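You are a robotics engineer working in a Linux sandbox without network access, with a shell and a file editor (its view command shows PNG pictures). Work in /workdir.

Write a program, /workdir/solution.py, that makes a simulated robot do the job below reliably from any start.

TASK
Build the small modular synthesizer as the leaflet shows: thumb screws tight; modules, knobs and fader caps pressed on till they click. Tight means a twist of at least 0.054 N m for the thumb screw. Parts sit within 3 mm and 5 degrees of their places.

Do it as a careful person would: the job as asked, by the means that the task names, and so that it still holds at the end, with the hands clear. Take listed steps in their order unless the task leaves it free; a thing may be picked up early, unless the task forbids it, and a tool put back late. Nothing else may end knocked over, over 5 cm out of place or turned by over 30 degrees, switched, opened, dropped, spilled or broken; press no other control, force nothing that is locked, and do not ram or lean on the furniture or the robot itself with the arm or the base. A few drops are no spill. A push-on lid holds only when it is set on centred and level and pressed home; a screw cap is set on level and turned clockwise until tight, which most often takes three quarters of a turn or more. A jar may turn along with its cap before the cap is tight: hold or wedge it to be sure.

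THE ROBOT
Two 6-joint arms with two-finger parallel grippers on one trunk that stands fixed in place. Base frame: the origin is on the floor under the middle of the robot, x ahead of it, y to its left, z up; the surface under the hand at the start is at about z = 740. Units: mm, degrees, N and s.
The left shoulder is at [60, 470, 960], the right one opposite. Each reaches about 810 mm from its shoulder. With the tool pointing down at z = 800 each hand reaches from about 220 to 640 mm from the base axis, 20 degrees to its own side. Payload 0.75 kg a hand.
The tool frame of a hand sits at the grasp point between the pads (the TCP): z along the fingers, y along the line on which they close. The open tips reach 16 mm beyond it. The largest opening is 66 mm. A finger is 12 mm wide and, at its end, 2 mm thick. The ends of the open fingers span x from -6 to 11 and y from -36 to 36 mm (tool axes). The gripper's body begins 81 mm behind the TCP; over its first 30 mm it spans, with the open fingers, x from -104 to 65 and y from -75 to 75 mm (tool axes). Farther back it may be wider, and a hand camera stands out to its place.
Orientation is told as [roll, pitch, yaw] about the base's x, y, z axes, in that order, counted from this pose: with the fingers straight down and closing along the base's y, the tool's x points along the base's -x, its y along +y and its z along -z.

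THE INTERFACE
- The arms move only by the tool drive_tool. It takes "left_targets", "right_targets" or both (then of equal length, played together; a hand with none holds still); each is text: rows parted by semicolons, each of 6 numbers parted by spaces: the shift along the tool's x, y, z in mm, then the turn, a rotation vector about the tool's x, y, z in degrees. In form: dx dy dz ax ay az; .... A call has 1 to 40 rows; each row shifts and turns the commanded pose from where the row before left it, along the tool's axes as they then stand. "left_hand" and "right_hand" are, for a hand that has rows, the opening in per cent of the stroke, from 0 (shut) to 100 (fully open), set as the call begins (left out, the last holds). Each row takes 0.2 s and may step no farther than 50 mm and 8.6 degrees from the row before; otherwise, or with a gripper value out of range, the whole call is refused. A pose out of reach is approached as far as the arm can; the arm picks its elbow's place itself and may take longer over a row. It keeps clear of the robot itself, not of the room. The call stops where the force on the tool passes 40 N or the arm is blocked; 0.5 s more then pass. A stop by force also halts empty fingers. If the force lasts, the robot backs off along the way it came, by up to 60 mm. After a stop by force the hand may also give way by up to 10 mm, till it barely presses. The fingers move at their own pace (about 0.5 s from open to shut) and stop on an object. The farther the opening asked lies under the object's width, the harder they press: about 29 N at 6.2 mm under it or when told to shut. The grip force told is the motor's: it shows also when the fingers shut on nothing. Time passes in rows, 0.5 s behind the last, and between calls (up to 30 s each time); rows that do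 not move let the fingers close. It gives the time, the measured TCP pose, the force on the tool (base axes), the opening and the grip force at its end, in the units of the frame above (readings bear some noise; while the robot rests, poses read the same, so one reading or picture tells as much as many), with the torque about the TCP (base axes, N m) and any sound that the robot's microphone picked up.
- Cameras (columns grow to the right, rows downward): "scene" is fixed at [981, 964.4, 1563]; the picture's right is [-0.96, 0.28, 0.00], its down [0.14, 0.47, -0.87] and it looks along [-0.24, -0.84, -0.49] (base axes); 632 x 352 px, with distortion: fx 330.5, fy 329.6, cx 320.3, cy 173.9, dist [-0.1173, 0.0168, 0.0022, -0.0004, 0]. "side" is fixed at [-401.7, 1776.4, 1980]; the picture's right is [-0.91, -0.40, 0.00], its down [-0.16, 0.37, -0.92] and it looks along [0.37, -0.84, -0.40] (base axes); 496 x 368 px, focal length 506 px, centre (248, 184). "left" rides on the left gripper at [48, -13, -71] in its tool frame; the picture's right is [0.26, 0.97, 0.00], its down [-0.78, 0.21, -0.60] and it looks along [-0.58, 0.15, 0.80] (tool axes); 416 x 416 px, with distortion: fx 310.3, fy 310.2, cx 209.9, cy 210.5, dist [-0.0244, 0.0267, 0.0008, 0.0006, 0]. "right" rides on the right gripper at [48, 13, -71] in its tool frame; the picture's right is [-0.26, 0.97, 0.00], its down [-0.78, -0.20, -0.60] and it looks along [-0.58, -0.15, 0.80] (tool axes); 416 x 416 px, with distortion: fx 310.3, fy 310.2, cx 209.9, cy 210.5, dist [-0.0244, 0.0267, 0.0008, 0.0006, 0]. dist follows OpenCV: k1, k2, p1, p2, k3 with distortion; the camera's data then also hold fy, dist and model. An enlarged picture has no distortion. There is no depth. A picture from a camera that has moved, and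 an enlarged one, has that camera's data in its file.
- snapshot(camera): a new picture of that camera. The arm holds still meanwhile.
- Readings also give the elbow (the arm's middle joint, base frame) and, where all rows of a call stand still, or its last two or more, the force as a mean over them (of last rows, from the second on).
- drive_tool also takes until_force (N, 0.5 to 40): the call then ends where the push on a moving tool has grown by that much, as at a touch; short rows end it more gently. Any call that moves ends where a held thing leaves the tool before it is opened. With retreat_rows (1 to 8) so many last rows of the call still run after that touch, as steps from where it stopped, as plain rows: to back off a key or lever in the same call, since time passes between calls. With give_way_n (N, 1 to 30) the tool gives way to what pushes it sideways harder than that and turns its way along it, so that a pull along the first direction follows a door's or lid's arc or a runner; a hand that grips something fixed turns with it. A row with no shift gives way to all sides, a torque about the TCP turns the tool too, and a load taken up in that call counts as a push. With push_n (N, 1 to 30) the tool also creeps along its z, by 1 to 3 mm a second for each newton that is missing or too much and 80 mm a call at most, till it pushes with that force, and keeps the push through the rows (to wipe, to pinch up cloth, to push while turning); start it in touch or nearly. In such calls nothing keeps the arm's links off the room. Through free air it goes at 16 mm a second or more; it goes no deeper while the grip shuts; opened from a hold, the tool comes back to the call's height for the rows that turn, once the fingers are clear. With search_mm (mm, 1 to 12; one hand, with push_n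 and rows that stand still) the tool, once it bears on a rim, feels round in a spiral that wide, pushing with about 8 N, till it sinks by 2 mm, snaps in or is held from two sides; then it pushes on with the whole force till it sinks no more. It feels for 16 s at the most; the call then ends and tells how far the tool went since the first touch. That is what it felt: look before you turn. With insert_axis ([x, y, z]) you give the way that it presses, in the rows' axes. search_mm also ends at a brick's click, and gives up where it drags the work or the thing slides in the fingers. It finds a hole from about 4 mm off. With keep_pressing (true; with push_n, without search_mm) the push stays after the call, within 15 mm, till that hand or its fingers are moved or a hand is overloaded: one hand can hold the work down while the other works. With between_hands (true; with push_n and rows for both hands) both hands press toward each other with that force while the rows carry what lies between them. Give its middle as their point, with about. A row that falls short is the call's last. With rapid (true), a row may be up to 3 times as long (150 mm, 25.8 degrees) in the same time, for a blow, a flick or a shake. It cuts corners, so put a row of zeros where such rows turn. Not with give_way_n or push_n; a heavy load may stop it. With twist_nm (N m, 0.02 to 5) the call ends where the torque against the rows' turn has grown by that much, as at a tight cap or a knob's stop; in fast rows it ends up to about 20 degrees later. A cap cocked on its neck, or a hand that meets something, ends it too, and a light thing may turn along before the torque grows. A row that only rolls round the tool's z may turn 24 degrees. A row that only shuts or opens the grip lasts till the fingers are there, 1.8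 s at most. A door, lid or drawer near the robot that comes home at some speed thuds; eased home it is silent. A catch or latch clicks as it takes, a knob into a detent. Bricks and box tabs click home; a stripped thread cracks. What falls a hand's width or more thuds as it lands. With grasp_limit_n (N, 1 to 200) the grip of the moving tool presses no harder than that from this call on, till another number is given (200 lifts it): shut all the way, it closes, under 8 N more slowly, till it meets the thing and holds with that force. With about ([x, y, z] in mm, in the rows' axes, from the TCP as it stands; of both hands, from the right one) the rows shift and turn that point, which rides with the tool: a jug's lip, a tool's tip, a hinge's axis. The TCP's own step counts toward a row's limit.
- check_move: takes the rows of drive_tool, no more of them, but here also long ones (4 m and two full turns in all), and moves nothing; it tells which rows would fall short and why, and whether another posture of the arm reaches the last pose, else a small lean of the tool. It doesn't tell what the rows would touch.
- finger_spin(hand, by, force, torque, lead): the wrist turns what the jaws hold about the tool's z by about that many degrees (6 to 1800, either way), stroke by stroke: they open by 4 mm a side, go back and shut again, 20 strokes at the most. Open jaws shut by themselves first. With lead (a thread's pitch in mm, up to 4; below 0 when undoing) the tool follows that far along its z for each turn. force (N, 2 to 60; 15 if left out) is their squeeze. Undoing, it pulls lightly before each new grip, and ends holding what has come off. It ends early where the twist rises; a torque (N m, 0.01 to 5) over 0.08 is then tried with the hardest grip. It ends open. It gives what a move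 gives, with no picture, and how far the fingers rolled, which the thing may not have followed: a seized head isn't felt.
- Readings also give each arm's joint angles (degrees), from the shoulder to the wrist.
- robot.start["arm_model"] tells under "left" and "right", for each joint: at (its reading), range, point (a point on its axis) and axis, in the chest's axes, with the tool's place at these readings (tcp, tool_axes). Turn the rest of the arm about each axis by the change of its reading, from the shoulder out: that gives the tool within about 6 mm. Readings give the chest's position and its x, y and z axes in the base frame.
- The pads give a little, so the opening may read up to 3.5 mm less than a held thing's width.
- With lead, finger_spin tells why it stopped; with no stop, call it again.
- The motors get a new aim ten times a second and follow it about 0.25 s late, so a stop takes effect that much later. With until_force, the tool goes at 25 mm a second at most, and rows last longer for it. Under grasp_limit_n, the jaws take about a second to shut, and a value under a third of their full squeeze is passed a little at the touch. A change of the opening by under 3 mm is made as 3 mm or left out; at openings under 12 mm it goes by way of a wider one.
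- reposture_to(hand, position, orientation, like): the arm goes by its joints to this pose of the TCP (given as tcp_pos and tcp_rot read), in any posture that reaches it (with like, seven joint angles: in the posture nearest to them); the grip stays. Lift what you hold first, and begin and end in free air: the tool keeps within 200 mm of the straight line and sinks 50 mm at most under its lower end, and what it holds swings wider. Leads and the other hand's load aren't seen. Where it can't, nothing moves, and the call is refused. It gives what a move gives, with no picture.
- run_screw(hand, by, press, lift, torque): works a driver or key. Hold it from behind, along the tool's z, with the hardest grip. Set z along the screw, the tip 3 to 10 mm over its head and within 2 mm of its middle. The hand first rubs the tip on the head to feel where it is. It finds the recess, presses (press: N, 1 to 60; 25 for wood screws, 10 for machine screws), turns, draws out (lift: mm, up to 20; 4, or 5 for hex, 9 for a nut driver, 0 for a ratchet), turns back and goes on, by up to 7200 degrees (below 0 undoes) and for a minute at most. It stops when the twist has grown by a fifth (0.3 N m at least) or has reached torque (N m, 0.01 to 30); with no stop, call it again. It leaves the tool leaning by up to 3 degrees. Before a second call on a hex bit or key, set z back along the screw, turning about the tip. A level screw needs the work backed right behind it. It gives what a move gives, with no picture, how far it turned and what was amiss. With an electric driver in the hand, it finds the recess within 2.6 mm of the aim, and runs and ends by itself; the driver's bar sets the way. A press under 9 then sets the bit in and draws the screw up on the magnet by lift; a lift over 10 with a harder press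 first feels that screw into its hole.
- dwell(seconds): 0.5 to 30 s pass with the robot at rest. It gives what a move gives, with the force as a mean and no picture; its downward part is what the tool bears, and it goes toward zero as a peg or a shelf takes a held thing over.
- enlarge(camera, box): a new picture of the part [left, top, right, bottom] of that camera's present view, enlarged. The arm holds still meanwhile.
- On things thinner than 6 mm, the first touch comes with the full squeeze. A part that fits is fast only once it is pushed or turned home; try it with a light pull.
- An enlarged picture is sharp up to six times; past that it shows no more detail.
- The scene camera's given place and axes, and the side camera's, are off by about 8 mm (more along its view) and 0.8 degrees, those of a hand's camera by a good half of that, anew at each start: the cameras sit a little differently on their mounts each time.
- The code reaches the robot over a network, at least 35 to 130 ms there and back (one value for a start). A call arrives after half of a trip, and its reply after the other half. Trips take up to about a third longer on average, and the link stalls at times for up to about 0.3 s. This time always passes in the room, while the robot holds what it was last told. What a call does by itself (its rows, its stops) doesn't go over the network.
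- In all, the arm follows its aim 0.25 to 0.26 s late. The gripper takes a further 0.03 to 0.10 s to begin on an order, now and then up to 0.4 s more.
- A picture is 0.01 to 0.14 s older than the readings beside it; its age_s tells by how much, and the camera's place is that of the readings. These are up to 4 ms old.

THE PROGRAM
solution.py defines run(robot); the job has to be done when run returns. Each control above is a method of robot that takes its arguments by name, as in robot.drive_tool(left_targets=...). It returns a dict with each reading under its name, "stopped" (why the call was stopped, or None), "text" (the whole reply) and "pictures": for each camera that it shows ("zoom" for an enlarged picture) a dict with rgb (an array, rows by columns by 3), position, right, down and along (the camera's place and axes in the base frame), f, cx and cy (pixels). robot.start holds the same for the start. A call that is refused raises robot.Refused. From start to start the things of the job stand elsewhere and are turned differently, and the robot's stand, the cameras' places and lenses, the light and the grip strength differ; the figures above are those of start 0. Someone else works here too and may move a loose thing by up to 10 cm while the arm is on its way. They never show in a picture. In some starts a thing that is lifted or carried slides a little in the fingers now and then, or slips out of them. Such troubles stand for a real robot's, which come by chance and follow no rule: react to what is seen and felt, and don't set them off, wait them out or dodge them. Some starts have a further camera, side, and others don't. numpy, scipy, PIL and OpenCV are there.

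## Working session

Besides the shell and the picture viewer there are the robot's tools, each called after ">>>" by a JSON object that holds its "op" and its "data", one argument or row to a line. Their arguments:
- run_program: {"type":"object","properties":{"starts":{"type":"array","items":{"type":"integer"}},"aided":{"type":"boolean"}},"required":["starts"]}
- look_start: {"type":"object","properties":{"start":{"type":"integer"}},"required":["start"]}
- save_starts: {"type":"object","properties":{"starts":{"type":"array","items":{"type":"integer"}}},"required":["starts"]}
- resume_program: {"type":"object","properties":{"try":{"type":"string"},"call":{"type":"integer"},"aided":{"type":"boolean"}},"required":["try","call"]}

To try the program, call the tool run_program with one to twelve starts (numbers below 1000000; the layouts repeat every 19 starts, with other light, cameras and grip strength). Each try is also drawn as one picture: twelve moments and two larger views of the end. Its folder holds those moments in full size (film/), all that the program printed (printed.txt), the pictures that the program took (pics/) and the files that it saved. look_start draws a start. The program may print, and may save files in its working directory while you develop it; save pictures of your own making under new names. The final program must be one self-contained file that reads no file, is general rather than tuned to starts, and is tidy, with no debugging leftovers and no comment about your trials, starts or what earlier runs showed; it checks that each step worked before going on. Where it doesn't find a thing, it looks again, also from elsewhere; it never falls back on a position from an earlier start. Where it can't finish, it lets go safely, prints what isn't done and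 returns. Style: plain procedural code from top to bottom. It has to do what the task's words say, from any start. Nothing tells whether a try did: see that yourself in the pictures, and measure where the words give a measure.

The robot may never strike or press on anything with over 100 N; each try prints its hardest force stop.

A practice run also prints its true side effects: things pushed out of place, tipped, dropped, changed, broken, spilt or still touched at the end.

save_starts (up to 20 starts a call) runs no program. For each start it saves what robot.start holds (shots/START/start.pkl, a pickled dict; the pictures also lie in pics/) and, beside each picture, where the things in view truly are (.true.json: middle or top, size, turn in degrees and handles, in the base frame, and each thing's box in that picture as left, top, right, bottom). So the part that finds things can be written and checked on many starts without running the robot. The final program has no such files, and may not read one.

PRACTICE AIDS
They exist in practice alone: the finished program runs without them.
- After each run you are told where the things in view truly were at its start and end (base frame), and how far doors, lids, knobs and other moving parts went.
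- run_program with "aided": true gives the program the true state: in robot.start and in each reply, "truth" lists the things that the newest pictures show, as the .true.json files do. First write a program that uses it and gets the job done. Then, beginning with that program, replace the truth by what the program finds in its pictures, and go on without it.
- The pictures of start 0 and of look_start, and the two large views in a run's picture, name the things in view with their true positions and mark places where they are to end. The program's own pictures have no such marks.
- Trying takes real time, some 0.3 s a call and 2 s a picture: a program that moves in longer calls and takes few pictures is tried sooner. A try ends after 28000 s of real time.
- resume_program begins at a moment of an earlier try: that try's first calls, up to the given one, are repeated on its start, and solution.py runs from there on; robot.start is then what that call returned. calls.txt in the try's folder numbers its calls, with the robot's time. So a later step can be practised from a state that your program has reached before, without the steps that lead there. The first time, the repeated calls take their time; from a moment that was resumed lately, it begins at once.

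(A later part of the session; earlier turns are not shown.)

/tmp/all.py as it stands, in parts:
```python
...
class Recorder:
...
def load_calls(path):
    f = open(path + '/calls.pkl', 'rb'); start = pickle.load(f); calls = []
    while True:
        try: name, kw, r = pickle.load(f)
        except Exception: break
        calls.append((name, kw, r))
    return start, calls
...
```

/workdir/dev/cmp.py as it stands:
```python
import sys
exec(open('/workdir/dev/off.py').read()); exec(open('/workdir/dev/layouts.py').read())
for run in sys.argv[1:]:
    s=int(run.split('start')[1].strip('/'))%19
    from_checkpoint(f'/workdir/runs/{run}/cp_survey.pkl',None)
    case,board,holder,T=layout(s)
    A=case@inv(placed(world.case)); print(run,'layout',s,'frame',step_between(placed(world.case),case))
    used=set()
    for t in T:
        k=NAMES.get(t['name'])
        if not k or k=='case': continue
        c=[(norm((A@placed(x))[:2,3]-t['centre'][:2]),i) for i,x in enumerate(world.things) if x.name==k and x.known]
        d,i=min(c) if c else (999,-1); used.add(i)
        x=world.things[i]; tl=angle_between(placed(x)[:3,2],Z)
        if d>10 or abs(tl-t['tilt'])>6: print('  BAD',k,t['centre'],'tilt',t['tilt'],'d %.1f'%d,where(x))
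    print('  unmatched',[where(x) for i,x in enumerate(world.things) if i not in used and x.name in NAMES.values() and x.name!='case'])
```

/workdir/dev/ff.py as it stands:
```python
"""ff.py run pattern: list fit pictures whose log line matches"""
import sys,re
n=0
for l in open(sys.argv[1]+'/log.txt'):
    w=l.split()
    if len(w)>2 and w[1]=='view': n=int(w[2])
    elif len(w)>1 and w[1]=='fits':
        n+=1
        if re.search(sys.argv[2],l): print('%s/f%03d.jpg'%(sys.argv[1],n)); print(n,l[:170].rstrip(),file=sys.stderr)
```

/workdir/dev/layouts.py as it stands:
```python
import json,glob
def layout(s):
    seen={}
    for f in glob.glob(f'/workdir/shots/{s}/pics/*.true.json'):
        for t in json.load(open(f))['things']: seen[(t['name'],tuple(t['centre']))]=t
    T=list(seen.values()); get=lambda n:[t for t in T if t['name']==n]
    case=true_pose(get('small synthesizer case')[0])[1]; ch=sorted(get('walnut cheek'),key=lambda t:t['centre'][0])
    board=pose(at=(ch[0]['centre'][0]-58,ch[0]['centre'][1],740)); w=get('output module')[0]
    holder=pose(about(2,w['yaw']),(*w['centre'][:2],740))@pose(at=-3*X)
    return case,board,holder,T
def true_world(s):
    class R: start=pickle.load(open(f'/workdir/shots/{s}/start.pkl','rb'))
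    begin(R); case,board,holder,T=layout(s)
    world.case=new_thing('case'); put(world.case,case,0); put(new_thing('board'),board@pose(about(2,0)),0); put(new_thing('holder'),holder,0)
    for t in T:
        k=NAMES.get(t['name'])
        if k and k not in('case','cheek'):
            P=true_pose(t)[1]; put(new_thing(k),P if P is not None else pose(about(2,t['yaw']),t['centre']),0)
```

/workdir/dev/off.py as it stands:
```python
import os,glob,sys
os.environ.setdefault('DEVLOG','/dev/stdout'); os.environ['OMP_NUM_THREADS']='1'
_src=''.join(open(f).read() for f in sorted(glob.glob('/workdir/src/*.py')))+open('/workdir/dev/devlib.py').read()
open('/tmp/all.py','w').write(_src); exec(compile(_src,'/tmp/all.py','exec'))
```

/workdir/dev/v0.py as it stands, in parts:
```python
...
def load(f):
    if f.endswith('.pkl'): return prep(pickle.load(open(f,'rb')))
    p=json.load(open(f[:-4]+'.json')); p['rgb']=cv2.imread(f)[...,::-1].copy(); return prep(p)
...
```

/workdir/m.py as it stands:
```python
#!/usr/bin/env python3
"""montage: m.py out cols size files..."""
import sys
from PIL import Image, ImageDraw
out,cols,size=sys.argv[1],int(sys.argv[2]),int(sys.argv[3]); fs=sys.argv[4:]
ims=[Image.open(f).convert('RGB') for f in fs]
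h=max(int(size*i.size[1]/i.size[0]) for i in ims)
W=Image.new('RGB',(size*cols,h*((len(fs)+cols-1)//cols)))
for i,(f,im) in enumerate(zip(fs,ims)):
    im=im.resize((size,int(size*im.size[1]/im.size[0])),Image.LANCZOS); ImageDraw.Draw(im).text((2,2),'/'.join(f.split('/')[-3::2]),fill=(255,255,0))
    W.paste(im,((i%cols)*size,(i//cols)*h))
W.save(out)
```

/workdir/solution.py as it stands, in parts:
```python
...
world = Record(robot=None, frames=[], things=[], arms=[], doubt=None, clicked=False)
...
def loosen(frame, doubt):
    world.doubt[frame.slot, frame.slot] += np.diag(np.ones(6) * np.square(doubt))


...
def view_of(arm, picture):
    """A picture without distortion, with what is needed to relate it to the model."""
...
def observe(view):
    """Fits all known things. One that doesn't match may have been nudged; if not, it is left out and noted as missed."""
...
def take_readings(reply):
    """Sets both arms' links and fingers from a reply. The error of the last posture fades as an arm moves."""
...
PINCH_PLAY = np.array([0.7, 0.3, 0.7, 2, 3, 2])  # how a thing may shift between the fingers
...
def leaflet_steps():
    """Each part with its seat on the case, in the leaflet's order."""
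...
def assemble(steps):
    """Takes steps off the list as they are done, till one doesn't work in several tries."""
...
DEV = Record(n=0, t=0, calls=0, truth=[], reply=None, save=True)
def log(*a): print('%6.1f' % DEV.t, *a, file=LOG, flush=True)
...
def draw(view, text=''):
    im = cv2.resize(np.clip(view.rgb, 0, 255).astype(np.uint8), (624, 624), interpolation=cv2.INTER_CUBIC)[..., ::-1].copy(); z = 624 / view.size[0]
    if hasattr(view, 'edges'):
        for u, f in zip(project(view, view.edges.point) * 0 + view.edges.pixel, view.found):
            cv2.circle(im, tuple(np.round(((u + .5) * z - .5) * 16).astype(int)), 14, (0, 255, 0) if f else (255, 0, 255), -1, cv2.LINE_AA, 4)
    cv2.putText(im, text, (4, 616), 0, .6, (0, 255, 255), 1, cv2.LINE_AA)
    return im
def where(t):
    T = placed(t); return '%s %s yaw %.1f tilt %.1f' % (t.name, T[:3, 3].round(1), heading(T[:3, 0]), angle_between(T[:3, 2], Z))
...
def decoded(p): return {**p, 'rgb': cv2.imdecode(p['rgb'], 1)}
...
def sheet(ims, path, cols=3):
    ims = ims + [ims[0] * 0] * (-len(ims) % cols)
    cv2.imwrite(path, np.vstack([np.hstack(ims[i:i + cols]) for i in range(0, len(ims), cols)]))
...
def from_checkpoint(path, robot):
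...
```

```bash
cd /workdir && cat src/60_find.py; sed -n '102,176p' src/65_survey.py; grep -a -E 'GRIP screw 15' runs/028*/log.txt | cut -c1-80
```

```text
# ---------------------------------------------------------------- finding things in a picture

UPRIGHT, ON_SIDE, ON_END, OVERTURNED = np.eye(3), about(1, 90), about(0, 90), about(1, 180)
ANY, HALF, FINE, ROUND = range(0, 360, 30), range(0, 180, 30), range(0, 360, 12), (0,)
RESTS = {  # the paints to look for, then the ways to lie: the turn, the height of the origin and the yaws to try
    'case': (['pcb', 'red', 'blue', 'yellow', 'green'], (UPRIGHT, 0, FINE)),
    'board': (['board'], (UPRIGHT, 0, FINE)), 'holder': (['holder'], (UPRIGHT, 0, FINE[:15])),
    'module': (MODULES, (UPRIGHT, 36, FINE), *((turn(tilt), 24, ANY) for tilt in (11 * X, -25 * X, 25 * Y, -25 * Y))),
    'cheek': (['walnut'], (UPRIGHT, 28, FINE[:15]), (ON_SIDE, 12, FINE[:15]), (ON_END, 70, FINE[:15])),
    'screw': (['steel'], (UPRIGHT, 8.5, ROUND), (about(1, 90), 7, ANY), (OVERTURNED, 5.5, ROUND)),
    'knob': (MODULES, (UPRIGHT, 8, ROUND), (ON_SIDE, 8.7, ANY), (OVERTURNED, 8, ROUND)),
    'cap': (['green'], (UPRIGHT, 8, HALF), (ON_SIDE, 6, ANY), (ON_END, 9, ANY), (OVERTURNED, 8, HALF)),
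}
FURNISHINGS = ('case', 'board', 'holder', 'leaflet')


def extent(thing):
    return min(norm(thing.shape['corners'], axis=-1).max(), 15 if thing.family == 'screw' else 999)


def leeway(thing, mm):
    """The doubt of a thing whose outline is uncertain by some mm. The large ones stand flat on the table."""
    doubt = np.repeat([mm, min(mm / extent(thing) / DEG, 12)], 3)
    return np.minimum(doubt, [99, 99, 0.1, 0.03, 0.03, 99]) if thing.family in FURNISHINGS else doubt


def evidence(view, thing):
    """For each paint, how much better than the other known things it explains each pixel; and their distance."""
    scene, maps = scene_of(known_things([thing]), view), likeness(view)
    depth, first, _ = rendered(view, scene, grid(np.arange(0.5, view.size[0], 2), np.arange(0.5, view.size[1], 2)))
    depth, paint = (cv2.resize(np.float32(image), tuple(view.size), interpolation=cv2.INTER_NEAREST) for image in (depth, scene['paint'][first]))
    near = np.array([cv2.dilate(np.uint8(paint == k), np.ones((5, 5))) for k in range(len(PAINTS))])
    explained, shown = np.max(maps * near, 0), 1 - near[[PAINTS.index('finger'), PAINTS.index('paper')]].max(0)
    if thing.family == 'screw':  # steel is as grey as the board, but it glints
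        grey = np.log(view.rgb.mean(-1) + 25)
        glint = cv2.morphologyEx(grey, cv2.MORPH_GRADIENT, np.ones((5, 5))) * (cv2.dilate(near.sum(0, np.uint8), np.ones((3, 3))) == 1)
        explained = explained / (1 + (cv2.blur(glint, (5, 5)) / 0.2) ** 4)
    gains = (maps - explained) * shown
    keys = [k for k in set(thing.shape['paint']) if PAINTS[k] in RESTS[thing.family][0]]
    heat = np.maximum(gains[keys].max(0), 0.7 * gains[PAINTS.index('black')] if thing.family == 'knob' else 0).clip(0)
    return Record(view=view, scene=scene, key=keys[0], heat=heat, maps=np.r_[gains, -heat[None]], depth=depth,
                  strange=np.float32(explained < 0.35) * shown)


def outline(clues, thing, T, stride):
    """The pixels and paints of a thing at T where it isn't hidden, with a rim of pixels of paint -1."""
    view = clues.view
    corners = np.clip(project(view, apply(T, thing.shape['corners'].reshape(-1, 3))), -view.size, 2 * view.size)
    pixels = grid(*(np.arange(low - stride, high + 2 * stride, stride) for low, high in zip(corners.min(0), corners.max(0))))
    depth, first, _ = rendered(view, scenery([(thing.shape, T)]), pixels)
    shows = (cv2.dilate(np.uint8(first >= 0), np.ones((3, 3))) > 0) & ((first < 0) | (depth < colours_at(clues.depth, pixels) + 12))
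    return pixels[shows], np.where(first >= 0, thing.shape['paint'][first], -1)[shows]


def match(clues, thing, T, fineness=20, steps=0):
    """The area (mm2) that a thing explains at T or, with steps, at the best level shift from there; and that pose."""
    view = clues.view
    away = T[:3, 3] - view.camera[:3, 3]
    size = extent(thing) / fineness
    stride = view.focal[0] * size / max(away @ view.camera[:3, 2], 40)
    pixels, paint = outline(clues, thing, T, stride)
    if len(paint) == 0:
        return 0.0, T
    shifts = stride * grid(np.arange(-steps, steps + 1), np.arange(-steps, steps + 1)).reshape(-1, 1, 2)
    scores = looked_up(clues.maps, paint, pixels + shifts) * len(paint) * size ** 2
    ray = rays_of(view, project(view, T[:3, 3]) + shifts[scores.argmax(), 0])
    return scores.max(), pose(T[:3, :3], view.camera[:3, 3] + ray * away[2] / ray[2]) if steps else T


def ground(scene, point):
    """The height of the first surface under a point."""
    return point[2] - cast(scene, point, -Z[None])[0][0]


def rested(scene, thing, T, limit):
    """The pose T, but on the ground if it has the thing within a limit over or under that."""
    gap = apply(T, thing.shape['marks'][:, :3])[:, 2].min() - ground(scene, T[:3, 3] + 5 * Z)
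    return shifted(T, -gap * Z) if abs(gap) < limit else T


def sightings(clues, thing, around, radius, most=4):
    """For each spot within a radius around a point where the thing may be, its likely poses; the best first."""
    view, eye, found = clues.view, clues.view.camera[:3, 3], []
    size = view.focal[0] * extent(thing) / norm(around - eye)
    points = eye + rays_of(view, grid(*map(np.arange, view.size))) * (clues.depth[..., None] - min(extent(thing), 30))
    heat = cv2.blur(clues.heat, (int(0.8 * size) + 1,) * 2) * (norm((points - around)[..., :2], axis=-1) < radius)
    if extent(thing) < 30:  # a small part stands out from known ground; mats and the floor don't
        heat *= np.clip((0.34 - cv2.blur(clues.strange, (int(6 * size),) * 2, borderType=cv2.BORDER_REPLICATE)) / 0.12, 0, 1)
    for _ in range(most):
        row, column = np.unravel_index(heat.argmax(), heat.shape)
        if heat[row, column] < 0.06:
            break
        cv2.circle(heat, (int(column), int(row)), int(1.3 * size), 0, -1)
        seed = points[row, column]
        floor = ground(clues.scene, seed + 12 * Z) if extent(thing) < 30 else TABLE_TOP
        options = []
        for R, height, yaws in RESTS[thing.family][1:]:
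            step = np.ptp(yaws[:2])
            ring = [match(clues, thing, pose(about(2, yaw) @ R, (*seed[:2], floor + height)), 9, 6) for yaw in yaws]
            peaks = [one for k, one in enumerate(ring) if one[0] >= max(ring[k - 1][0], ring[(k + 1) % len(ring)][0])]
            for _, T in sorted(peaks, key=lambda one: -one[0])[:2]:
                for fineness, yaw in ((18, step / 3), (30, step / 8)):
                    score, T = max((match(clues, thing, nudged(T, [0, 0, 0, 0, 0, s * yaw]), fineness, 2) for s in (-1, 0, 1)),
                                   key=lambda one: one[0])
                options.append((score, T))
        found.append(sorted(options, key=lambda one: -one[0]))
    found.sort(key=lambda options: -options[0][0])
    return [[T for score, T in options[:7] if score > 0.4 * options[0][0]] for options in found if options[0][0] > 0.04 * extent(thing) ** 2]


def trial_fit(thing, all_clues, T, free):
    """Fits the thing to all views from a pose, free or kept to its ground. Gives the pose with the share of its edges and its area found."""
    saved, supports, doubt = belief(), [], leeway(thing, 3 + extent(thing) / 12)
    if not free:
        T, doubt = rested(all_clues[0].scene, thing, T, 6), np.minimum(doubt, leeway(thing, 1) * [99, 99, 1, 1, 1, 99])
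    put(thing, T, doubt)
    for clues in all_clues:
        fit(clues.view, [thing], 25)
        supports += [] if thing.support is None else [thing.support]
    T, thing.known = placed(thing), False
    restore(saved)
    area = np.mean([match(clues, thing, T, 30)[0] for clues in all_clues]) / extent(thing) ** 2
    on_its_tip = thing.family == 'screw' and T[2, 2] > 0.5 and T[2, 3] < TABLE_TOP + 25  # there are no holes that low
    return Record(pose=T, support=np.mean(supports or 0) * (not on_its_tip), area=area, free=free)


def best_first(fits):
    largest = max(0.01, *(one.area for one in fits))
    return sorted(fits, key=lambda one: 0.06 * one.free - one.support - one.area / largest)


def best_pose(thing, all_clues, options):
    """The best fit from some poses. A small thing is then tried there lying in every direction as well."""
    ways = (False,) if thing.family in FURNISHINGS else (False, True)
    fits = best_first([trial_fit(thing, all_clues, T, free) for T in options for free in ways])
    if extent(thing) < 30:
        fits = best_first(fits + [trial_fit(thing, all_clues, T, False) for T in pose(about(2, ANY) @ ON_SIDE, fits[0].pose[:3, 3])])
    log_fits(thing, all_clues, fits)  # dev
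    return fits[0]


def shows_colour(thing, all_clues, T):
    """Whether a knob's coloured top shows in one of the views."""
    for clues in all_clues:
        pixels, paint = outline(clues, thing, T, 2)
        top = paint == clues.key
        if top.sum() > 0.08 * len(top) and looked_up(clues.maps, clues.key, pixels[top]) > 0.15:
            return True
    return False


def shows_holes(all_clues, T):
    """Above or below 0 as the views show dowel holes, or none, in the underside of a cheek at T."""
    score, patch = 0, np.insert(grid(np.arange(-3.5, 4), np.arange(-4, 5)).reshape(-1, 2), 2, -23, 1)
    for view in (clues.view for clues in all_clues):
        if -T[:3, 2] @ unit(view.camera[:3, 3] - apply(T, -23 * Z)) > 0.2:
            pixels = project(view, apply(T, np.array([patch + y * Y for y in (-45, 45, -25, 0, 25)])))
            light = np.log(colours_at(view.rgb, pixels).mean(-1) + 12).min(1)
            score += np.clip(np.median(light[2:]) - light[:2].max(), 0, 0.3) - 0.15
    log('holes', heading(T[:3, 2]).round(), round(score, 2))  # dev
    return score


def examine(arm, thing, T):
    """Looks closely, from two or three sides, for the thing near pose T, and takes it to be there if it fits."""
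    size, point, all_clues, options = extent(thing), T[:3, 3], [], [T]
    thing.known, thing.missed, bearing = False, False, heading(arm.shoulder[:3, 3] - point)
    sides = [slanted(bearing + 60, 25), slanted(bearing - 60, 30)]
    for side in sides:
        all_clues.append(evidence(look(arm, point, max(200 + size, 2.2 * size), side, 30 + 3.2 * size), thing))
        options += sum(sightings(all_clues[-1], thing, point, 10 + size / 2, 1), [])
        if len(all_clues) < 2:
            continue
        best = best_pose(thing, all_clues, options)
        sunk = thing.family == 'screw' and clearance(all_clues[0].scene, best.pose[:3, 3]) < 3.5
        if sunk or best.area < 0.08 or best.support < (0.44 if thing.family == 'screw' else 0.52):
            return False
        rivals = [other for other in world.things
                  if other.family == thing.family == 'knob' and other.name != thing.name and not other.known and other.seat is None]
        if abs(best.pose[2, 2]) < 0.7 and len(sides) < 4 and max(best.pose[:3, 2] @ one for one in sides) < 0.45:
            sides.append(slanted(heading(best.pose[:3, 2]), 45))
            options = [best.pose]
        elif thing.family == 'cheek':
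            put(thing, max(best.pose @ pose(about(0, (0, 180))), key=lambda T: shows_holes(all_clues, T)), leeway(thing, 1.5))
        elif not rivals or shows_colour(thing, all_clues, best.pose):
            put(thing, best.pose, leeway(thing, 0.7 + size / 100))
    return thing.known


def find(arm, thing, views, plainly=False, first=()):
    """Searches for a thing in the wide views at hand, then in new ones, which are added to them.
    With plainly, it only tries the first views and what clearly shows in them."""
    spots, tried = [*first, *table_spots(arm)], []
    for k in range(2 if plainly else 2 * len(spots)):
        spot = spots[k % len(spots)]
        if k == len(views):
            views.append(look(arm, spot, OVERVIEW, slanted(100 * k, 25 * (k >= len(spots)))))
        if thing.family not in FURNISHINGS:
            find_moved()
        clues = evidence(views[k], thing)
        for options in sightings(clues, thing, spot, 240)[:2]:
            point = options[0][:3, 3]
            if plainly and thing.family == 'knob' and not shows_colour(thing, [clues], options[0]):
                continue
            taken = any(norm(point - placed(other)[:3, 3]) < 9 for other in known_things() if extent(other) < 30)
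            if point[0] > world.edge and not taken and all(norm(point - other) > extent(thing) for other in tried):
                tried.append(point)
                if examine(arm, thing, options[0]):
                    return True
    return False


def nearest_arm(point):
    return min(world.arms, key=lambda arm: norm(arm.shoulder[:3, 3] - point))


runs/028_start39/log.txt:1779.1 GRIP screw 15.9 14 [-1.05 -1.27  0.85]
runs/028_start39/log.txt:1808.6 GRIP screw 15.7 14 [-0.65 -0.24  0.07]
runs/028_start39/log.txt:1852.1 GRIP screw 15.6 14 [0.25 0.41 0.75]
```

```bash
cd /workdir && dev/seg 028_start39 1340 1950 ' \. [lr] |rel |view |in tool|STROKE|REFIT' 175 | head -60
```

```text
1342.1 LEFT screw [-0. 0. 5. 0. -0. 0.] False
1353.8 fits screw s0.68 a0.42 [327. 74. 793.] tilt 91 hz 7 hx -159 | s0.63 a0.35 [325. 75. 795.] tilt 4 hz 0 hx 1
1358.7 fits screw s0.65 a0.28 [327. 74. 793.] tilt 89 hz 8 hx -10
1358.7 MISHAP the screw isn't on its seat
1361.7 STEP 9 screw
1361.7 plan screw [326.6 74. 792.9] yaw -10.0 tilt 89.5 cost 9.3 checks 266 l [327. 74. 793.] lean 1/0 op 13 > l [535. 420. 747.] lean 0/0 op 13 > l [535. 420. 747.] lean 50/0
1378.4 GRIP screw 11.8 14 [ 0.43 -0.79 0.14]
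1387.6 LAID [ 0.86 -0.37 1.12 0.41 -0.07 0.22]
1391.4 plan screw [535.9 419.7 746.8] yaw -98.7 tilt 89.6 cost 7.0 checks 12 l [536. 420. 747.] lean 50/0 op 4 > l [306. 71. 795.] lean 40/-1 op 7
1399.5 GRIP screw 11.8 14 [-1.51 0.23 -0.56]
1417.4 PECK screw [0. 0. 0.] [ 0.18 -0.32 5.8 1.23 -0.24 -1.1 ] [ 2. -12. 8.]
1421.4 LEFT screw [-0.05 -0.19 4.9 0.16 0.58 0. ] False
1536.1 CHECKPOINT s10 call 1134
1536.1 STEP 10 screw
1536.1 plan screw [ 514.7 -305. 755.7] yaw -24.9 tilt 89.4 cost 8.2 checks 205 r [ 515. -305. 756.] lean 10/-2 op 4 > r [ 415. -420. 747.] lean 10/0 op 13 > r [ 415. -420. 747
1549.7 GRIP screw 11.8 14 [-0.7 0.3 0.22]
1561.8 LAID [-0.96 -0.49 -1.16 0.7 0.53 0.14]
1565.4 plan screw [ 414.1 -420.6 746.9] yaw -50.9 tilt 89.3 cost 5.6 checks 26 r [ 414. -421. 747.] lean 29/1 op 7 > r [ 483. -327. 769.] lean 60/0 op 13 > r [ 483. -327. 769.
1577.2 GRIP screw 11.8 14 [-0.7 -0.13 0.23]
1592.7 PECK screw [0. 0. 0.] [-1.43 0.03 10.55 0.31 0.29 0.09] [-9. 0. 8.]
1610.7 PECK screw [0. 0. 0.] [-0.52 -0.13 0.48 0.08 -0.39 -0.21] [-7. -1. 10.]
1614.4 plan screw [ 482.9 -327.9 769.4] yaw 104.8 tilt 3.9 cost 0.0 checks 2 r [ 483. -328. 769.] lean 4/0 op 13 > r [296. 30. 795.] lean 1/-0 op 13
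1624.1 GRIP screw 12.5 14 [-0.67 -0.37 -1.41]
1640.0 PECK screw [0. 0. 0.] [ 0.09 -0.18 4.29 0.81 0.75 -0.22] [-3. -7. 8.]
1643.9 LEFT screw [-0.02 -0.23 5.14 -0.31 -0.09 0. ] False
1765.3 CHECKPOINT s11 call 1296
1765.3 STEP 11 screw
1765.3 plan screw [ 407.3 -132.3 746.5] yaw -179.9 tilt 170.0 cost 11.7 checks 154 r [ 407. -132. 746.] lean 30/-1 op 13 > r [ 415. -420. 747.] lean 50/0 op 13 > r [ 415. -420
1779.1 GRIP screw 15.9 14 [-1.05 -1.27 0.85]
1789.8 LAID [-0.25 0.25 3.11 0.51 0.49 0.18]
1793.4 plan screw [ 418.2 -419.6 751.5] yaw 129.8 tilt 89.1 cost 5.4 checks 114 r [ 418. -420. 751.] lean 29/1 op 13 > r [ 483. -328. 769.] lean 60/0 op 13 > r [ 483. -328. 76
1808.6 GRIP screw 15.7 14 [-0.65 -0.24 0.07]
1832.8 PECK screw [0. 0. 0.] [ 1.12 0.75 2.21 -0.42 -0.16 -0.72] [-5. -2. 12.]
1836.4 plan screw [ 484.3 -327.5 772.5] yaw 89.2 tilt 4.6 cost 0.0 checks 2 r [ 484. -328. 773.] lean 5/-0 op 13 > r [292. -21. 795.] lean 1/-0 op 13
1852.1 GRIP screw 15.6 14 [0.25 0.41 0.75]
1868.8 PECK screw [0. 0. 0.] [-1.65 1.17 4.23 -0.23 0.42 0.31] [-5. -9. 9.]
1872.8 LEFT screw [-1.84 1.14 5.39 1.12 -4.55 0.01] False
1901.9 MISHAP the screw is not between the fingers
1906.6 STEP 11 screw
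1914.6 fits screw s0.87 a0.24 [ 483. -255. 768.] tilt 3 hz -126 hx -0 | s0.35 a0.30 [ 483. -255. 768.] tilt 179 hz -52 hx -179
1914.6 plan screw [ 483.2 -255.4 768.5] yaw -0.3 tilt 2.5 cost 0.0 checks 2 r [ 483. -255. 768.] lean 3/-0 op 13 > r [292. -21. 795.] lean 0/-0 op 13
1925.8 GRIP screw 12.0 14 [-0.23 0.82 0.1 ]
1940.6 PECK screw [0. 0. 0.] [-0.19 -0.04 4.65 0.17 -0.03 0.04] [-4. -6. 12.]
1944.5 LEFT screw [-0.3 -0.3 4.98 -0.28 -1.45 -0. ] False
```

```bash
cd /workdir && python3 dev/ff.py runs/028_start39 'screw|knob' 2>&1 | grep -v '^runs' | cut -c1-150 | sed 's/  */ /g'; python3 dev/cmp.py 028_start39 | cut -c1-200
```

```text
81 289.6 fits red knob s0.79 a1.09 [ 373. -229. 757.] tilt 1 hz 128 hx 3 | s0.60 a0.23 [ 372. -229. 757.] tilt 92 hz 91 hx -86
84 296.8 fits red knob s0.69 a1.04 [ 451. -270. 756.] tilt 0 hz 86 hx -0 | s0.71 a0.23 [ 450. -270. 755.] tilt 90 hz 72 hx 65
87 303.4 fits blue knob s0.74 a0.82 [ 596. -369. 747.] tilt 1 hz -45 hx 0 | s0.70 a0.11 [ 595. -369. 748.] tilt 92 hz 58 hx -121
90 309.4 fits blue knob s0.70 a0.86 [ 448. -188. 757.] tilt 1 hz 55 hx -4 | s0.69 a0.32 [ 448. -188. 757.] tilt 176 hz -113 hx 179
93 316.3 fits yellow knob s0.74 a1.08 [ 427. -330. 756.] tilt 1 hz 61 hx 2 | s0.60 a0.21 [ 427. -332. 757.] tilt 89 hz -16 hx -12
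96 323.1 fits white knob s0.29 a-0.17 [ 483. -253. 768.] tilt 6 hz -62 hx 7 | s0.23 a-0.53 [ 486. -252. 769.] tilt 89 hz 174 hx 174
99 329.5 fits white knob s0.40 a0.06 [ 515. -198. 754.] tilt 5 hz 103 hx 1 | s0.41 a-0.03 [ 510. -210. 754.] tilt 90 hz 53 hx 35
102 335.5 fits white knob s0.20 a-0.46 [ 497. -216. 770.] tilt 91 hz -163 hx 28
113 361.9 fits screw s0.82 a0.52 [ 514. -195. 756.] tilt 90 hz 121 hx -149 | s0.56 a0.40 [ 514. -196. 754.] tilt 176 hz 143 hx 179
115 365.0 fits screw s0.80 a0.45 [ 514. -195. 755.] tilt 91 hz 120 hx -88 | s0.53 a0.35 [ 514. -196. 754.] tilt 175 hz 146 hx 177
118 372.6 fits screw s0.80 a0.42 [ 518. -306. 756.] tilt 87 hz -96 hx -96 | s0.69 a0.34 [ 518. -304. 753.] tilt 178 hz 149 hx -179
121 378.8 fits screw s0.42 a0.44 [ 406. -134. 745.] tilt 176 hz -129 hx 179 | s0.30 a0.43 [ 406. -133. 749.] tilt 90 hz 89 hx 114
124 385.6 fits screw s0.86 a0.31 [ 484. -219. 769.] tilt 3 hz -170 hx -1 | s0.34 a0.38 [ 484. -219. 767.] tilt 177 hz 62 hx -180
127 392.9 fits screw s0.44 a0.42 [ 405. -133. 747.] tilt 170 hz -5 hx -180 | s0.36 a0.41 [ 404. -132. 748.] tilt 85 hz 91 hx 92
130 400.4 fits screw s0.89 a0.25 [ 483. -291. 768.] tilt 6 hz -159 hx 0 | s0.34 a0.33 [ 483. -291. 767.] tilt 177 hz 71 hx -180
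133 407.9 fits white knob s0.23 a-0.52 [ 523. -292. 758.] tilt 90 hz -128 hx -61
136 414.0 fits white knob s0.37 a-0.32 [ 526. -314. 757.] tilt 92 hz 147 hx -35
139 420.3 fits white knob s0.33 a-0.16 [ 507. -211. 755.] tilt 94 hz 70 hx -107
143 429.6 fits white knob s0.32 a-0.01 [ 486. -256. 768.] tilt 18 hz 158 hx 1 | s0.19 a-0.47 [ 487. -256. 769.] tilt 91 hz -146 hx 33
146 435.1 fits white knob s0.98 a0.13 [ 405. -136. 749.] tilt 90 hz 89 hx -88
148 440.1 fits white knob s0.84 a0.17 [ 405. -136. 749.] tilt 91 hz 88 hx -86 | s0.54 a-0.08 [ 405. -141. 747.] tilt 178 hz -112 hx -179
287 1353.8 fits screw s0.68 a0.42 [327. 74. 793.] tilt 91 hz 7 hx -159 | s0.63 a0.35 [325. 75. 795.] tilt 4 hz 0 hx 1
289 1358.7 fits screw s0.65 a0.28 [327. 74. 793.] tilt 89 hz 8 hx -10
355 1914.6 fits screw s0.87 a0.24 [ 483. -255. 768.] tilt 3 hz -126 hx -0 | s0.35 a0.30 [ 483. -255. 768.] tilt 179 hz -52 hx -179
418 2438.5 fits white knob s0.00 a-1.42 [ 413. -132. 749.] tilt 90 hz -90 hx -90
422 2446.1 fits white knob s0.78 a0.73 [328. 2. 795.] tilt 89 hz 120 hx 119 | s0.70 a0.53 [329. 1. 794.] tilt 178 hz -77 hx -180
424 2450.0 fits white knob s0.74 a0.84 [329. 2. 795.] tilt 89 hz 119 hx 118 | s0.64 a0.58 [329. 1. 794.] tilt 179 hz -82 hx -180
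028_start39 layout 1 frame [-11.71   0.02   0.06  -0.01   0.02   0.29]
  BAD screw [475.0, -255.0, 763.0] tilt 0 d 36.1 screw [ 482.8 -291.   768.6] yaw 0.7 tilt 1.4
  unmatched ['blue knob [ 447.7 -187.5  757. ] yaw -4.0 tilt 1.0', 'yellow knob [ 427.8 -329.9  756.6] yaw 1.8 tilt 0.8', 'white knob [ 404.9 -135.9  748.7] yaw -86.0 tilt 90.7', 'cap [ 378.5 -264.9  
```

```bash
cd /workdir && cat dev/replay.py dev/off.py dev/sub.py build.py; grep -n -E '133[78]\.' runs/028_start39/calls.txt | cut -c1-120; grep -n -E '111[01]\.' runs/028_start43/calls.txt | cut -c1-120; grep -a CHECKPOINT runs/028_start{39,43}/log.txt | grep -E 's(8|9) '; grep -n 'loosen(' src/*.py | cut -c1-170
```

```text
"""replays a recorded run with its own solution.py and dumps views to RUN/views.pkl"""
import os,sys,pickle
os.environ['DEVLOG']='/tmp/replay_log_%d.txt'%os.getpid(); os.environ['OMP_NUM_THREADS']='1'
RUN=os.path.abspath(sys.argv[1]); os.makedirs('/tmp/rp',exist_ok=True); os.chdir('/tmp/rp')
exec(open(RUN+'/solution.py').read())
class Replay:
    def __init__(s): s.start,s.calls=load_calls(RUN); s.i=0; s.Refused=Exception
    def __getattr__(s,name):
        def call(**kw):
            n,k,r=s.calls[s.i]; s.i+=1; assert n==name,(s.i,n,name)
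            return {**r,'pictures':{c:decoded(p) for c,p in r['pictures'].items()}}
        return call
Recorder=lambda r:r; DEV.save=False; V={}; _lv=log_view
def log_view(view,text=''):
    _lv(view,text); V[DEV.n]=Record(frame=None,camera=view.camera,focal=view.focal,middle=view.middle,size=view.size,fingers=view.fingers,rgb=np.float16(view.rgb))
try: run(Replay())
except AssertionError as e: print('diverged',e)
pickle.dump((V,[(t.name,t.known,placed(t)) for t in world.things]),open('/workdir/dev/views_'+os.path.basename(RUN)+'.pkl','wb')); print(len(V))
import os,glob,sys
os.environ.setdefault('DEVLOG','/dev/stdout'); os.environ['OMP_NUM_THREADS']='1'
_src=''.join(open(f).read() for f in sorted(glob.glob('/workdir/src/*.py')))+open('/workdir/dev/devlib.py').read()
open('/tmp/all.py','w').write(_src); exec(compile(_src,'/tmp/all.py','exec'))
def sub(p,a,b):
    import glob
    p=glob.glob('/workdir/src/%s*'%p)[0] if '/' not in str(p) else p
    s=open(p).read(); assert s.count(a)==1,(p,s.count(a),a); open(p,'w').write(s.replace(a,b))
def redef(p,name,text):
    import glob,re
    p=glob.glob('/workdir/src/%s*'%p)[0]; s=open(p).read(); a=s.index('def %s('%name); b=s.find('\n\n\n',a)
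    open(p,'w').write(s[:a]+text.strip('\n')+(s[b:] if b>0 else '\n'))
#!/usr/bin/env python3
"""build.py [experiment.py | final]: writes solution.py"""
import glob,sys
src=''.join(open(f).read() for f in sorted(glob.glob('/workdir/src/*.py')))
if sys.argv[1:]==['final']: src=''.join(l for l in src.splitlines(True) if not l.rstrip().endswith('# dev')).rstrip()+'\n'
else: src+=open('/workdir/dev/devlib.py').read()+''.join(open(f).read() for f in sys.argv[1:])
open('/workdir/solution.py','w').write(src); compile(src,'solution.py','exec'); print(len(src.splitlines()),'lines')
999:999 1337.3 s drive_tool
1000:1000 1338.2 s drive_tool
822:822 1110.9 s drive_tool
823:823 1111.9 s drive_tool
runs/028_start39/log.txt:1087.5 CHECKPOINT s8 call 822
runs/028_start39/log.txt:1257.6 CHECKPOINT s9 call 935
runs/028_start43/log.txt: 913.3 CHECKPOINT s8 call 682
runs/028_start43/log.txt:1081.6 CHECKPOINT s9 call 800
src/30_frames.py:13:    loosen(frame, doubt)
src/30_frames.py:24:def loosen(frame, doubt):
src/30_frames.py:37:    loosen(thing, doubt)
src/40_vision.py:223:                loosen(thing, (2, 0.3, 2, 1, 6, 1) if is_held(thing) else np.minimum(leeway(thing, 3), (3, 3, 0.3, 0.5, 0.5, 3)))
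src/50_motion.py:51:        loosen(arm.tool, np.sqrt(1 - kept ** 2) * np.repeat([0.4, 0.12], 3))
src/80_hands.py:20:    loosen(world.case, leeway(world.case, 1.5))
src/80_hands.py:43:    loosen(thing, leeway(thing, 1) * [1, 1, 0.3, 0.3, 0.3, 1])
src/80_hands.py:65:    loosen(arm.holds, play * PINCH_PLAY)
src/80_hands.py:126:        loosen(parent, leeway(parent, 1))
src/80_hands.py:134:        loosen(parent, leeway(parent, 0.5))
src/90_job.py:73:    loosen(case, leeway(case, 1))
```

```bash
cd /workdir && cat > dev/e7.py <<'E'
def run(robot):
    name, n = ('028_start39', 1000) if robot.start['time'] > 1200 else ('028_start43', 823)
    calls = load_calls('/workdir/runs/' + name)[1][:n]
    kw = [kw for c, kw, r in calls if c == 'enlarge'][-1]
    robot = Recorder(robot)
    robot.enlarge(**kw)
    robot.drive_tool(right_targets='0 0 -6 0 0 0; 0 0 -6 0 0 0; 0 0 -6 0 0 0')
    robot.enlarge(**kw)
E
python3 build.py dev/e7.py
```

```text
2141 lines
```

>>> {"op": "resume_program", "data": {
  "try": "028_start39",
  "call": 1000,
  "aided": true
}}

```text
start 39: the program ran to its end; ended at 1340 s after 3 calls; force stops 0; side effects: skiff screw4 is still touched; picture: runs/029_start39/film.png
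truly, at the start (base frame, mm): small synthesizer case middle [474.0, 35.0, 762.0], turned -78.0 degrees; walnut cheek middle [538.0, -255.0, 772.0], turned 0.0 degrees; walnut cheek middle [694.0, -315.0, 763.0], turned -9.0 degrees; oscillator module middle [429.0, 310.0, 773.0], turned 0.0 degrees; filter module middle [562.0, 310.0, 773.0], turned 0.0 degrees; envelope module middle [626.0, 310.0, 773.0], turned 0.0 degrees; mixer module middle [360.0, 310.0, 773.0], turned 0.0 degrees; output module middle [498.0, 310.0, 773.0], turned 0.0 degrees; thumb screw middle [511.0, -299.0, 756.0], turned 99.0 degrees; thumb screw middle [475.0, -219.0, 763.0], turned -90.0 degrees; thumb screw middle [475.0, -255.0, 763.0], turned -90.0 degrees; thumb screw middle [475.0, -291.0, 763.0], turned -90.0 degrees; thumb screw middle [509.0, -201.0, 756.0], turned -77.0 degrees; red topped knob middle [365.0, -230.0, 757.0], turned -90.0 degrees; red topped knob middle [443.0, -271.0, 757.0], turned -56.0 degrees; blue topped knob middle [589.0, -368.0, 748.0], turned 15.0 degrees
truly, at the end (base frame, mm): small synthesizer case middle [352.0, 73.0, 762.0], turned -91.0 degrees; walnut cheek middle [349.0, -67.0, 771.0], turned -91.0 degrees; walnut cheek middle [354.0, 214.0, 771.0], turned 89.0 degrees; oscillator module middle [353.0, 171.0, 783.0], turned -91.0 degrees; filter module middle [352.0, 117.0, 783.0], turned -91.0 degrees; envelope module middle [351.0, 68.0, 783.0], turned -92.0 degrees; mixer module middle [351.0, 19.0, 783.0], turned -91.0 degrees; output module middle [350.0, -29.0, 783.0], turned -91.0 degrees; thumb screw middle [295.0, 118.0, 788.0], turned -132.0 degrees; thumb screw middle [297.0, 65.0, 797.0], turned -138.0 degrees; white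 topped knob middle [396.0, -137.0, 748.0], turned 0.0 degrees; module holder middle [495.0, 310.0, 757.0], turned 0.0 degrees; knob board middle [480.0, -256.0, 750.0], turned -90.0 degrees
```

>>> {"op": "resume_program", "data": {
  "try": "028_start43",
  "call": 823,
  "aided": true
}}

```text
start 43: the program ran to its end; ended at 1114 s after 3 calls; force stops 0; side effects: skiff screw2 is still touched; picture: runs/030_start43/film.png
truly, at the start (base frame, mm): small synthesizer case middle [451.0, 83.0, 762.0], turned -80.0 degrees; walnut cheek middle [488.0, -205.0, 772.0], turned 0.0 degrees; walnut cheek middle [630.0, -243.0, 763.0], turned -20.0 degrees; oscillator module middle [385.0, 350.0, 773.0], turned 1.0 degrees; filter module middle [518.0, 353.0, 773.0], turned 1.0 degrees; envelope module middle [642.0, 443.0, 759.0], turned 179.0 degrees; mixer module middle [316.0, 348.0, 773.0], turned 1.0 degrees; output module middle [454.0, 351.0, 773.0], turned 1.0 degrees; thumb screw middle [425.0, -133.0, 763.0], turned -90.0 degrees; thumb screw middle [425.0, -169.0, 763.0], turned -90.0 degrees; thumb screw middle [425.0, -205.0, 763.0], turned -90.0 degrees; thumb screw middle [425.0, -241.0, 763.0], turned -90.0 degrees; thumb screw middle [425.0, -277.0, 763.0], turned -90.0 degrees; red topped knob middle [315.0, -180.0, 757.0], turned -90.0 degrees; red topped knob middle [370.0, -230.0, 757.0], turned -90.0 degrees; blue topped knob middle [548.0, -318.0, 748.0], turned -4.0 degrees
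truly, at the end (base frame, mm): small synthesizer case middle [301.0, 79.0, 762.0], turned -77.0 degrees; walnut cheek middle [333.0, -58.0, 771.0], turned 103.0 degrees; walnut cheek middle [271.0, 216.0, 771.0], turned 103.0 degrees; oscillator module middle [280.0, 174.0, 783.0], turned -77.0 degrees; filter module middle [292.0, 122.0, 783.0], turned -77.0 degrees; envelope module middle [302.0, 74.0, 783.0], turned -77.0 degrees; mixer module middle [313.0, 27.0, 783.0], turned -77.0 degrees; output module middle [324.0, -21.0, 783.0], turned -77.0 degrees; thumb screw middle [236.0, 109.0, 788.0], turned 121.0 degrees; thumb screw middle [247.0, 62.0, 793.0], turned 99.0 degrees; blue topped knob middle [371.0, -130.0, 757.0], turned -90.0 degrees; green fader cap middle [371.0, -180.0, 757.0], turned -90.0 degrees; module holder middle [450.0, 351.0, 757.0], turned 1.0 degrees; knob board middle [431.0, -205.0, 750.0], turned -90.0 degrees
```

```bash
cd /workdir && cat > dev/upto.py <<'E'
"""upto.py RUN TAG CALL OUT: replays a run with its own code from a checkpoint up to a call, and pickles the world"""
import os,sys,pickle,re
os.environ['DEVLOG']='/tmp/upto_%s.txt'%sys.argv[1]; os.environ['OMP_NUM_THREADS']='1'
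RUN='/workdir/runs/'+sys.argv[1]; TAG=sys.argv[2]; N=int(sys.argv[3]); os.makedirs('/tmp/rp',exist_ok=True); os.chdir('/tmp/rp')
exec(open(RUN+'/solution.py').read())
class Replay:
    Refused=KeyError
    def __init__(s): s.start,s.calls=load_calls(RUN); s.i=int(re.search(r'CHECKPOINT %s call (\d+)'%TAG,open(RUN+'/log.txt',errors='ignore').read())[1])
    def __getattr__(s,name):
        def call(**kw):
            if s.i==N: world.robot=None; pickle.dump((world,DEV.n),open(sys.argv[4],'wb')); print('saved at',DEV.t); os._exit(0)
            n,k,r=s.calls[s.i]; s.i+=1; assert n==name,(s.i,n,name)
            return {**r,'pictures':{c:decoded(p) for c,p in r['pictures'].items()}}
        return call
DEV.save=False; checkpoint=lambda tag:0
w,DEV.n=pickle.load(open(RUN+'/cp_%s.pkl'%TAG,'rb')); vars(world).update(vars(w)); world.robot=Replay()
assemble(leaflet_steps()[0 if TAG=='survey' else int(TAG[1:]):])
E
python3 -u dev/upto.py 028_start39 s9 1000 /tmp/w39.pkl & python3 -u dev/upto.py 028_start43 s9 823 /tmp/w43.pkl; wait
cat > /tmp/q.py <<'E'
exec(open('/workdir/dev/off.py').read())
ims=[]
for old,n,new,w in (('028_start39',1000,'029_start39','/tmp/w39.pkl'),('028_start43',823,'030_start43','/tmp/w43.pkl')):
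    from_checkpoint(w,None); arm=world.right
    pre=[r for c,kw,r in load_calls('runs/'+old)[1][:n] if c=='enlarge'][-1]
    ims.append(draw(view_of(arm,decoded(pre['pictures']['zoom']))))
    for c,kw,r in load_calls('runs/'+new)[1]:
        if c!='enlarge': take_readings(r); continue
        v=view_of(arm,decoded(r['pictures']['zoom'])); loosen(arm.holds,PINCH_PLAY); observe(v); ims.append(draw(v,'%.2f'%arm.holds.support))
        print(where(arm.holds),[(t['centre'],t['tilt']) for t in r['truth'] if t['name']=='thumb screw'])
sheet([cv2.resize(i,(450,450)) for i in ims],'/tmp/a.jpg')
E
python3 /tmp/q.py
```

```text
saved at 1111.9
saved at 1338.2
screw [307.3  70.6 798.3] yaw -166.6 tilt 1.3 [([508.0, -299.0, 755.0], 90), ([296.0, 172.0, 788.0], 0), ([475.0, -256.0, 763.0], 0), ([295.0, 118.0, 788.0], 0), ([298.0, 69.0, 797.0], 28)]
screw [305.9  66.4 798.4] yaw -166.9 tilt 1.4 [([508.0, -299.0, 755.0], 90), ([296.0, 172.0, 788.0], 0), ([475.0, -256.0, 763.0], 0), ([295.0, 118.0, 788.0], 0), ([297.0, 65.0, 797.0], 29)]
screw [245.3  67.  800.9] yaw -152.0 tilt 2.5 [([224.0, 164.0, 785.0], 2), ([235.0, 112.0, 786.0], 2), ([246.0, 65.0, 794.0], 1), ([426.0, -241.0, 763.0], 0), ([426.0, -277.0, 763.0], 0)]
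screw [245.9  63.6 798.9] yaw -152.1 tilt 5.2 [([224.0, 162.0, 788.0], 0), ([236.0, 109.0, 788.0], 0), ([247.0, 62.0, 793.0], 0), ([426.0, -241.0, 763.0], 0), ([426.0, -277.0, 763.0], 0)]
```

View /tmp/a.jpg

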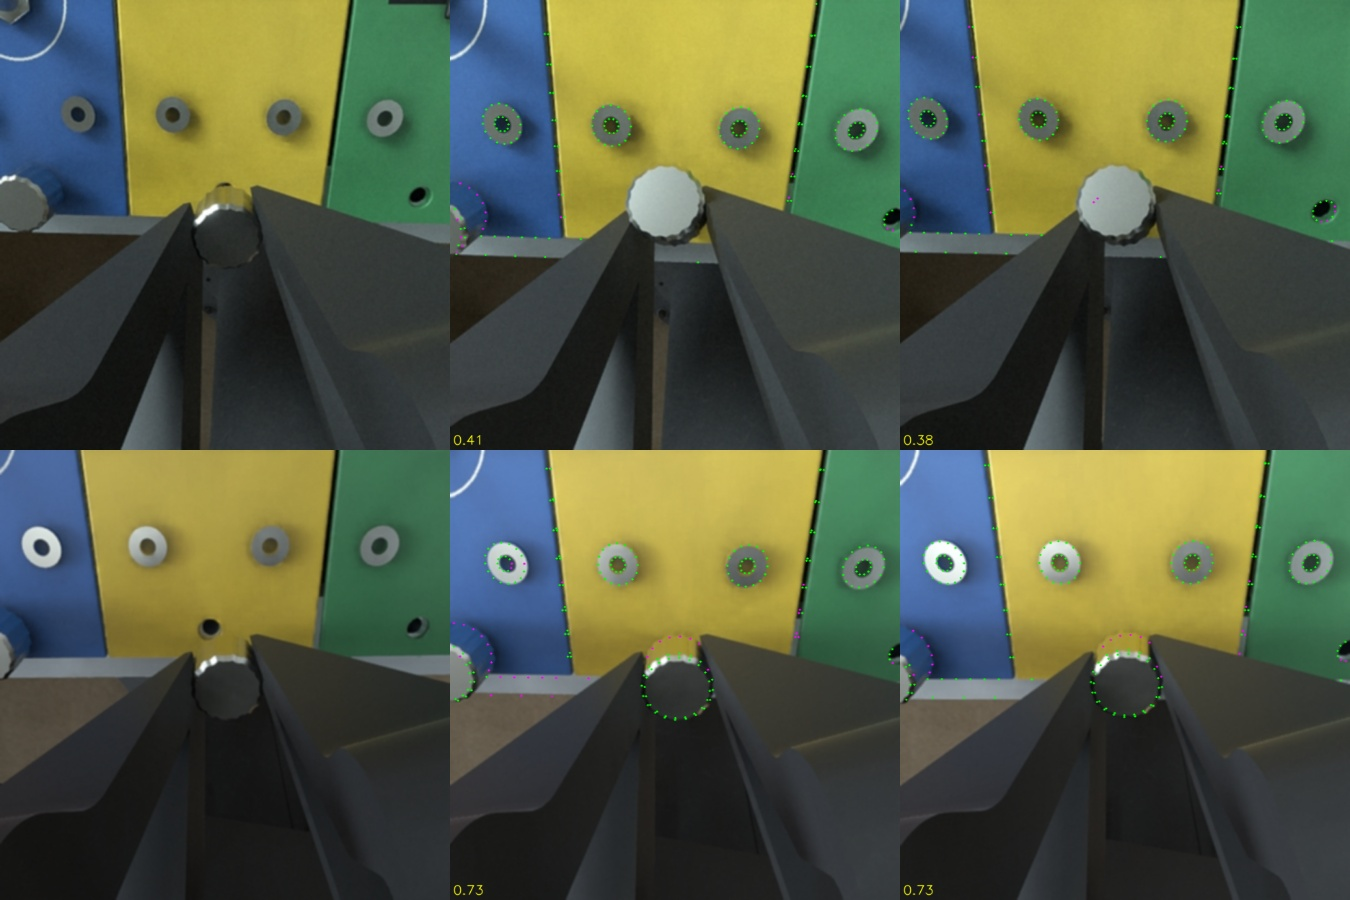

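```bash
cd /workdir && grep -a -E ' edge |work pose' runs/028*/log.txt | sed 's/  */ /g' | cut -c14-130; python3 m.py /tmp/a.jpg 2 640 $(ls runs/028_start43/film/* | sed -n '6p;13,15p'); ls runs/028_start43/film/
```

```text
t39/log.txt: 264.6 edge 294.0 -0.006 86.0 19.482487
t39/log.txt: 563.8 work pose 3.463279933918716 1.674230452377603 [366.2 70. 740. ] -90.0
t39/log.txt: 941.4 work pose 6.983844696633595 1.7593744101109494 [369.98 67.3 739.58] -90.0391799942894
t41/log.txt: 131.0 edge 230.0 -0.012 87.0 45.059284
t41/log.txt: 423.8 work pose 2.602591421540423 1.5898810575532358 [303.4 40. 740. ] -90.0
t41/log.txt: 691.6 work pose 2.8947675013046377 1.5862494902731774 [331.4 -35. 740. ] -82.0
t42/log.txt: 138.4 edge 186.0 -0.0 70.426926 11.776777
t42/log.txt: 421.9 work pose 5.095304596599252 1.8770185301773923 [294. -5. 740.] -82.0
t42/log.txt: 723.6 work pose 1.39009829241758 1.39009829241758 [322. -65. 740.] -74.0
t43/log.txt: 137.6 edge 160.0 -0.012 75.0 74.38197
t43/log.txt: 429.6 work pose 1.5492259960258674 1.4174772786392142 [336. 115. 740.] -90.0
t43/log.txt: 715.0 work pose 6.40668315531353 1.856319481872858 [308. 70. 740.] -74.0
t44/log.txt: 133.8 edge 186.0 -0.0 81.84505 44.614685
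t44/log.txt: 567.5 work pose 1.4934162102121047 1.416151050505531 [350. 115. 740.] -90.0
t44/log.txt: 833.2 work pose 6.638210252190082 1.8816191897740666 [308. 70. 740.] -74.0
t46/log.txt: 133.5 edge 182.0 0.012 57.61567 25.86005
t46/log.txt: 736.5 work pose 1.597906046787069 1.4528070563918147 [294. 85. 740.] -98.0
t46/log.txt:1033.8 work pose 5.128755429065491 1.8514984017348612 [350. 10. 740.] -50.0
t47/log.txt: 140.4 edge 222.0 -0.0 88.36459 46.481754
t48/log.txt: 137.6 edge 240.0 0.006 83.0 6.70882
t48/log.txt: 480.1 work pose 1.2052064464898877 1.2052064464898877 [396.2 160. 740. ] -90.0
t48/log.txt: 753.5 work pose 9.1 2.0832599171480597 [397.3 156.61 739.77] -88.82192024973683
t51/log.txt: 132.8 edge 232.0 -0.006 84.0 1.0605054
t51/log.txt: 413.4 work pose 8.774511329146025 1.8618687916765118 [332.2 -5. 740. ] -82.0
t51/log.txt: 717.2 work pose 1.399004974367543 1.399004974367543 [346.2 -80. 740. ] -74.0
t51/log.txt:2185.8 work pose 0.0 0.0 [316.94 -98.39 739.67] -68.34924347648757
t52/log.txt: 131.3 edge 182.0 0.018 60.0 23.126545
t52/log.txt: 401.2 work pose 3.613324685383426 1.4946865822406705 [266. 10. 740.] -90.0
t52/log.txt: 724.3 work pose 2.278120549248191 1.5420078895617064 [322. -35. 740.] -66.0
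t52/log.txt:1783.0 work pose 0.0005245753269946117 0.0005245753269946117 [296.38 -59.41 738.44] -63.567567266708366
t53/log.txt: 140.7 edge 282.0 -0.0 90.68109 6.1922636
t53/log.txt: 408.1 work pose 42.33093463004506 2.0607434740744046 [353. -65. 740.] -90.0
t53/log.txt: 786.1 work pose 2.041344893711074 1.3058120375021367 [381. -80. 740.] -82.0
t74/log.txt: 133.0 edge 164.0 -0.0 49.0 1.6994562
t74/log.txt: 697.5 work pose 3.885942029238429 1.5894573460020283 [266. 10. 740.] -90.0
t74/log.txt: 989.0 work pose 2.5450166468717974 1.517573888347591 [336. -35. 740.] -58.00000000000001
00_0s.png
01_78s.png
02_177s.png
03_355s.png
04_668s.png
05_917s.png
06_1132s.png
07_1548s.png
08_2115s.png
09_2604s.png
10_3041s.png
11_3414s.png
```

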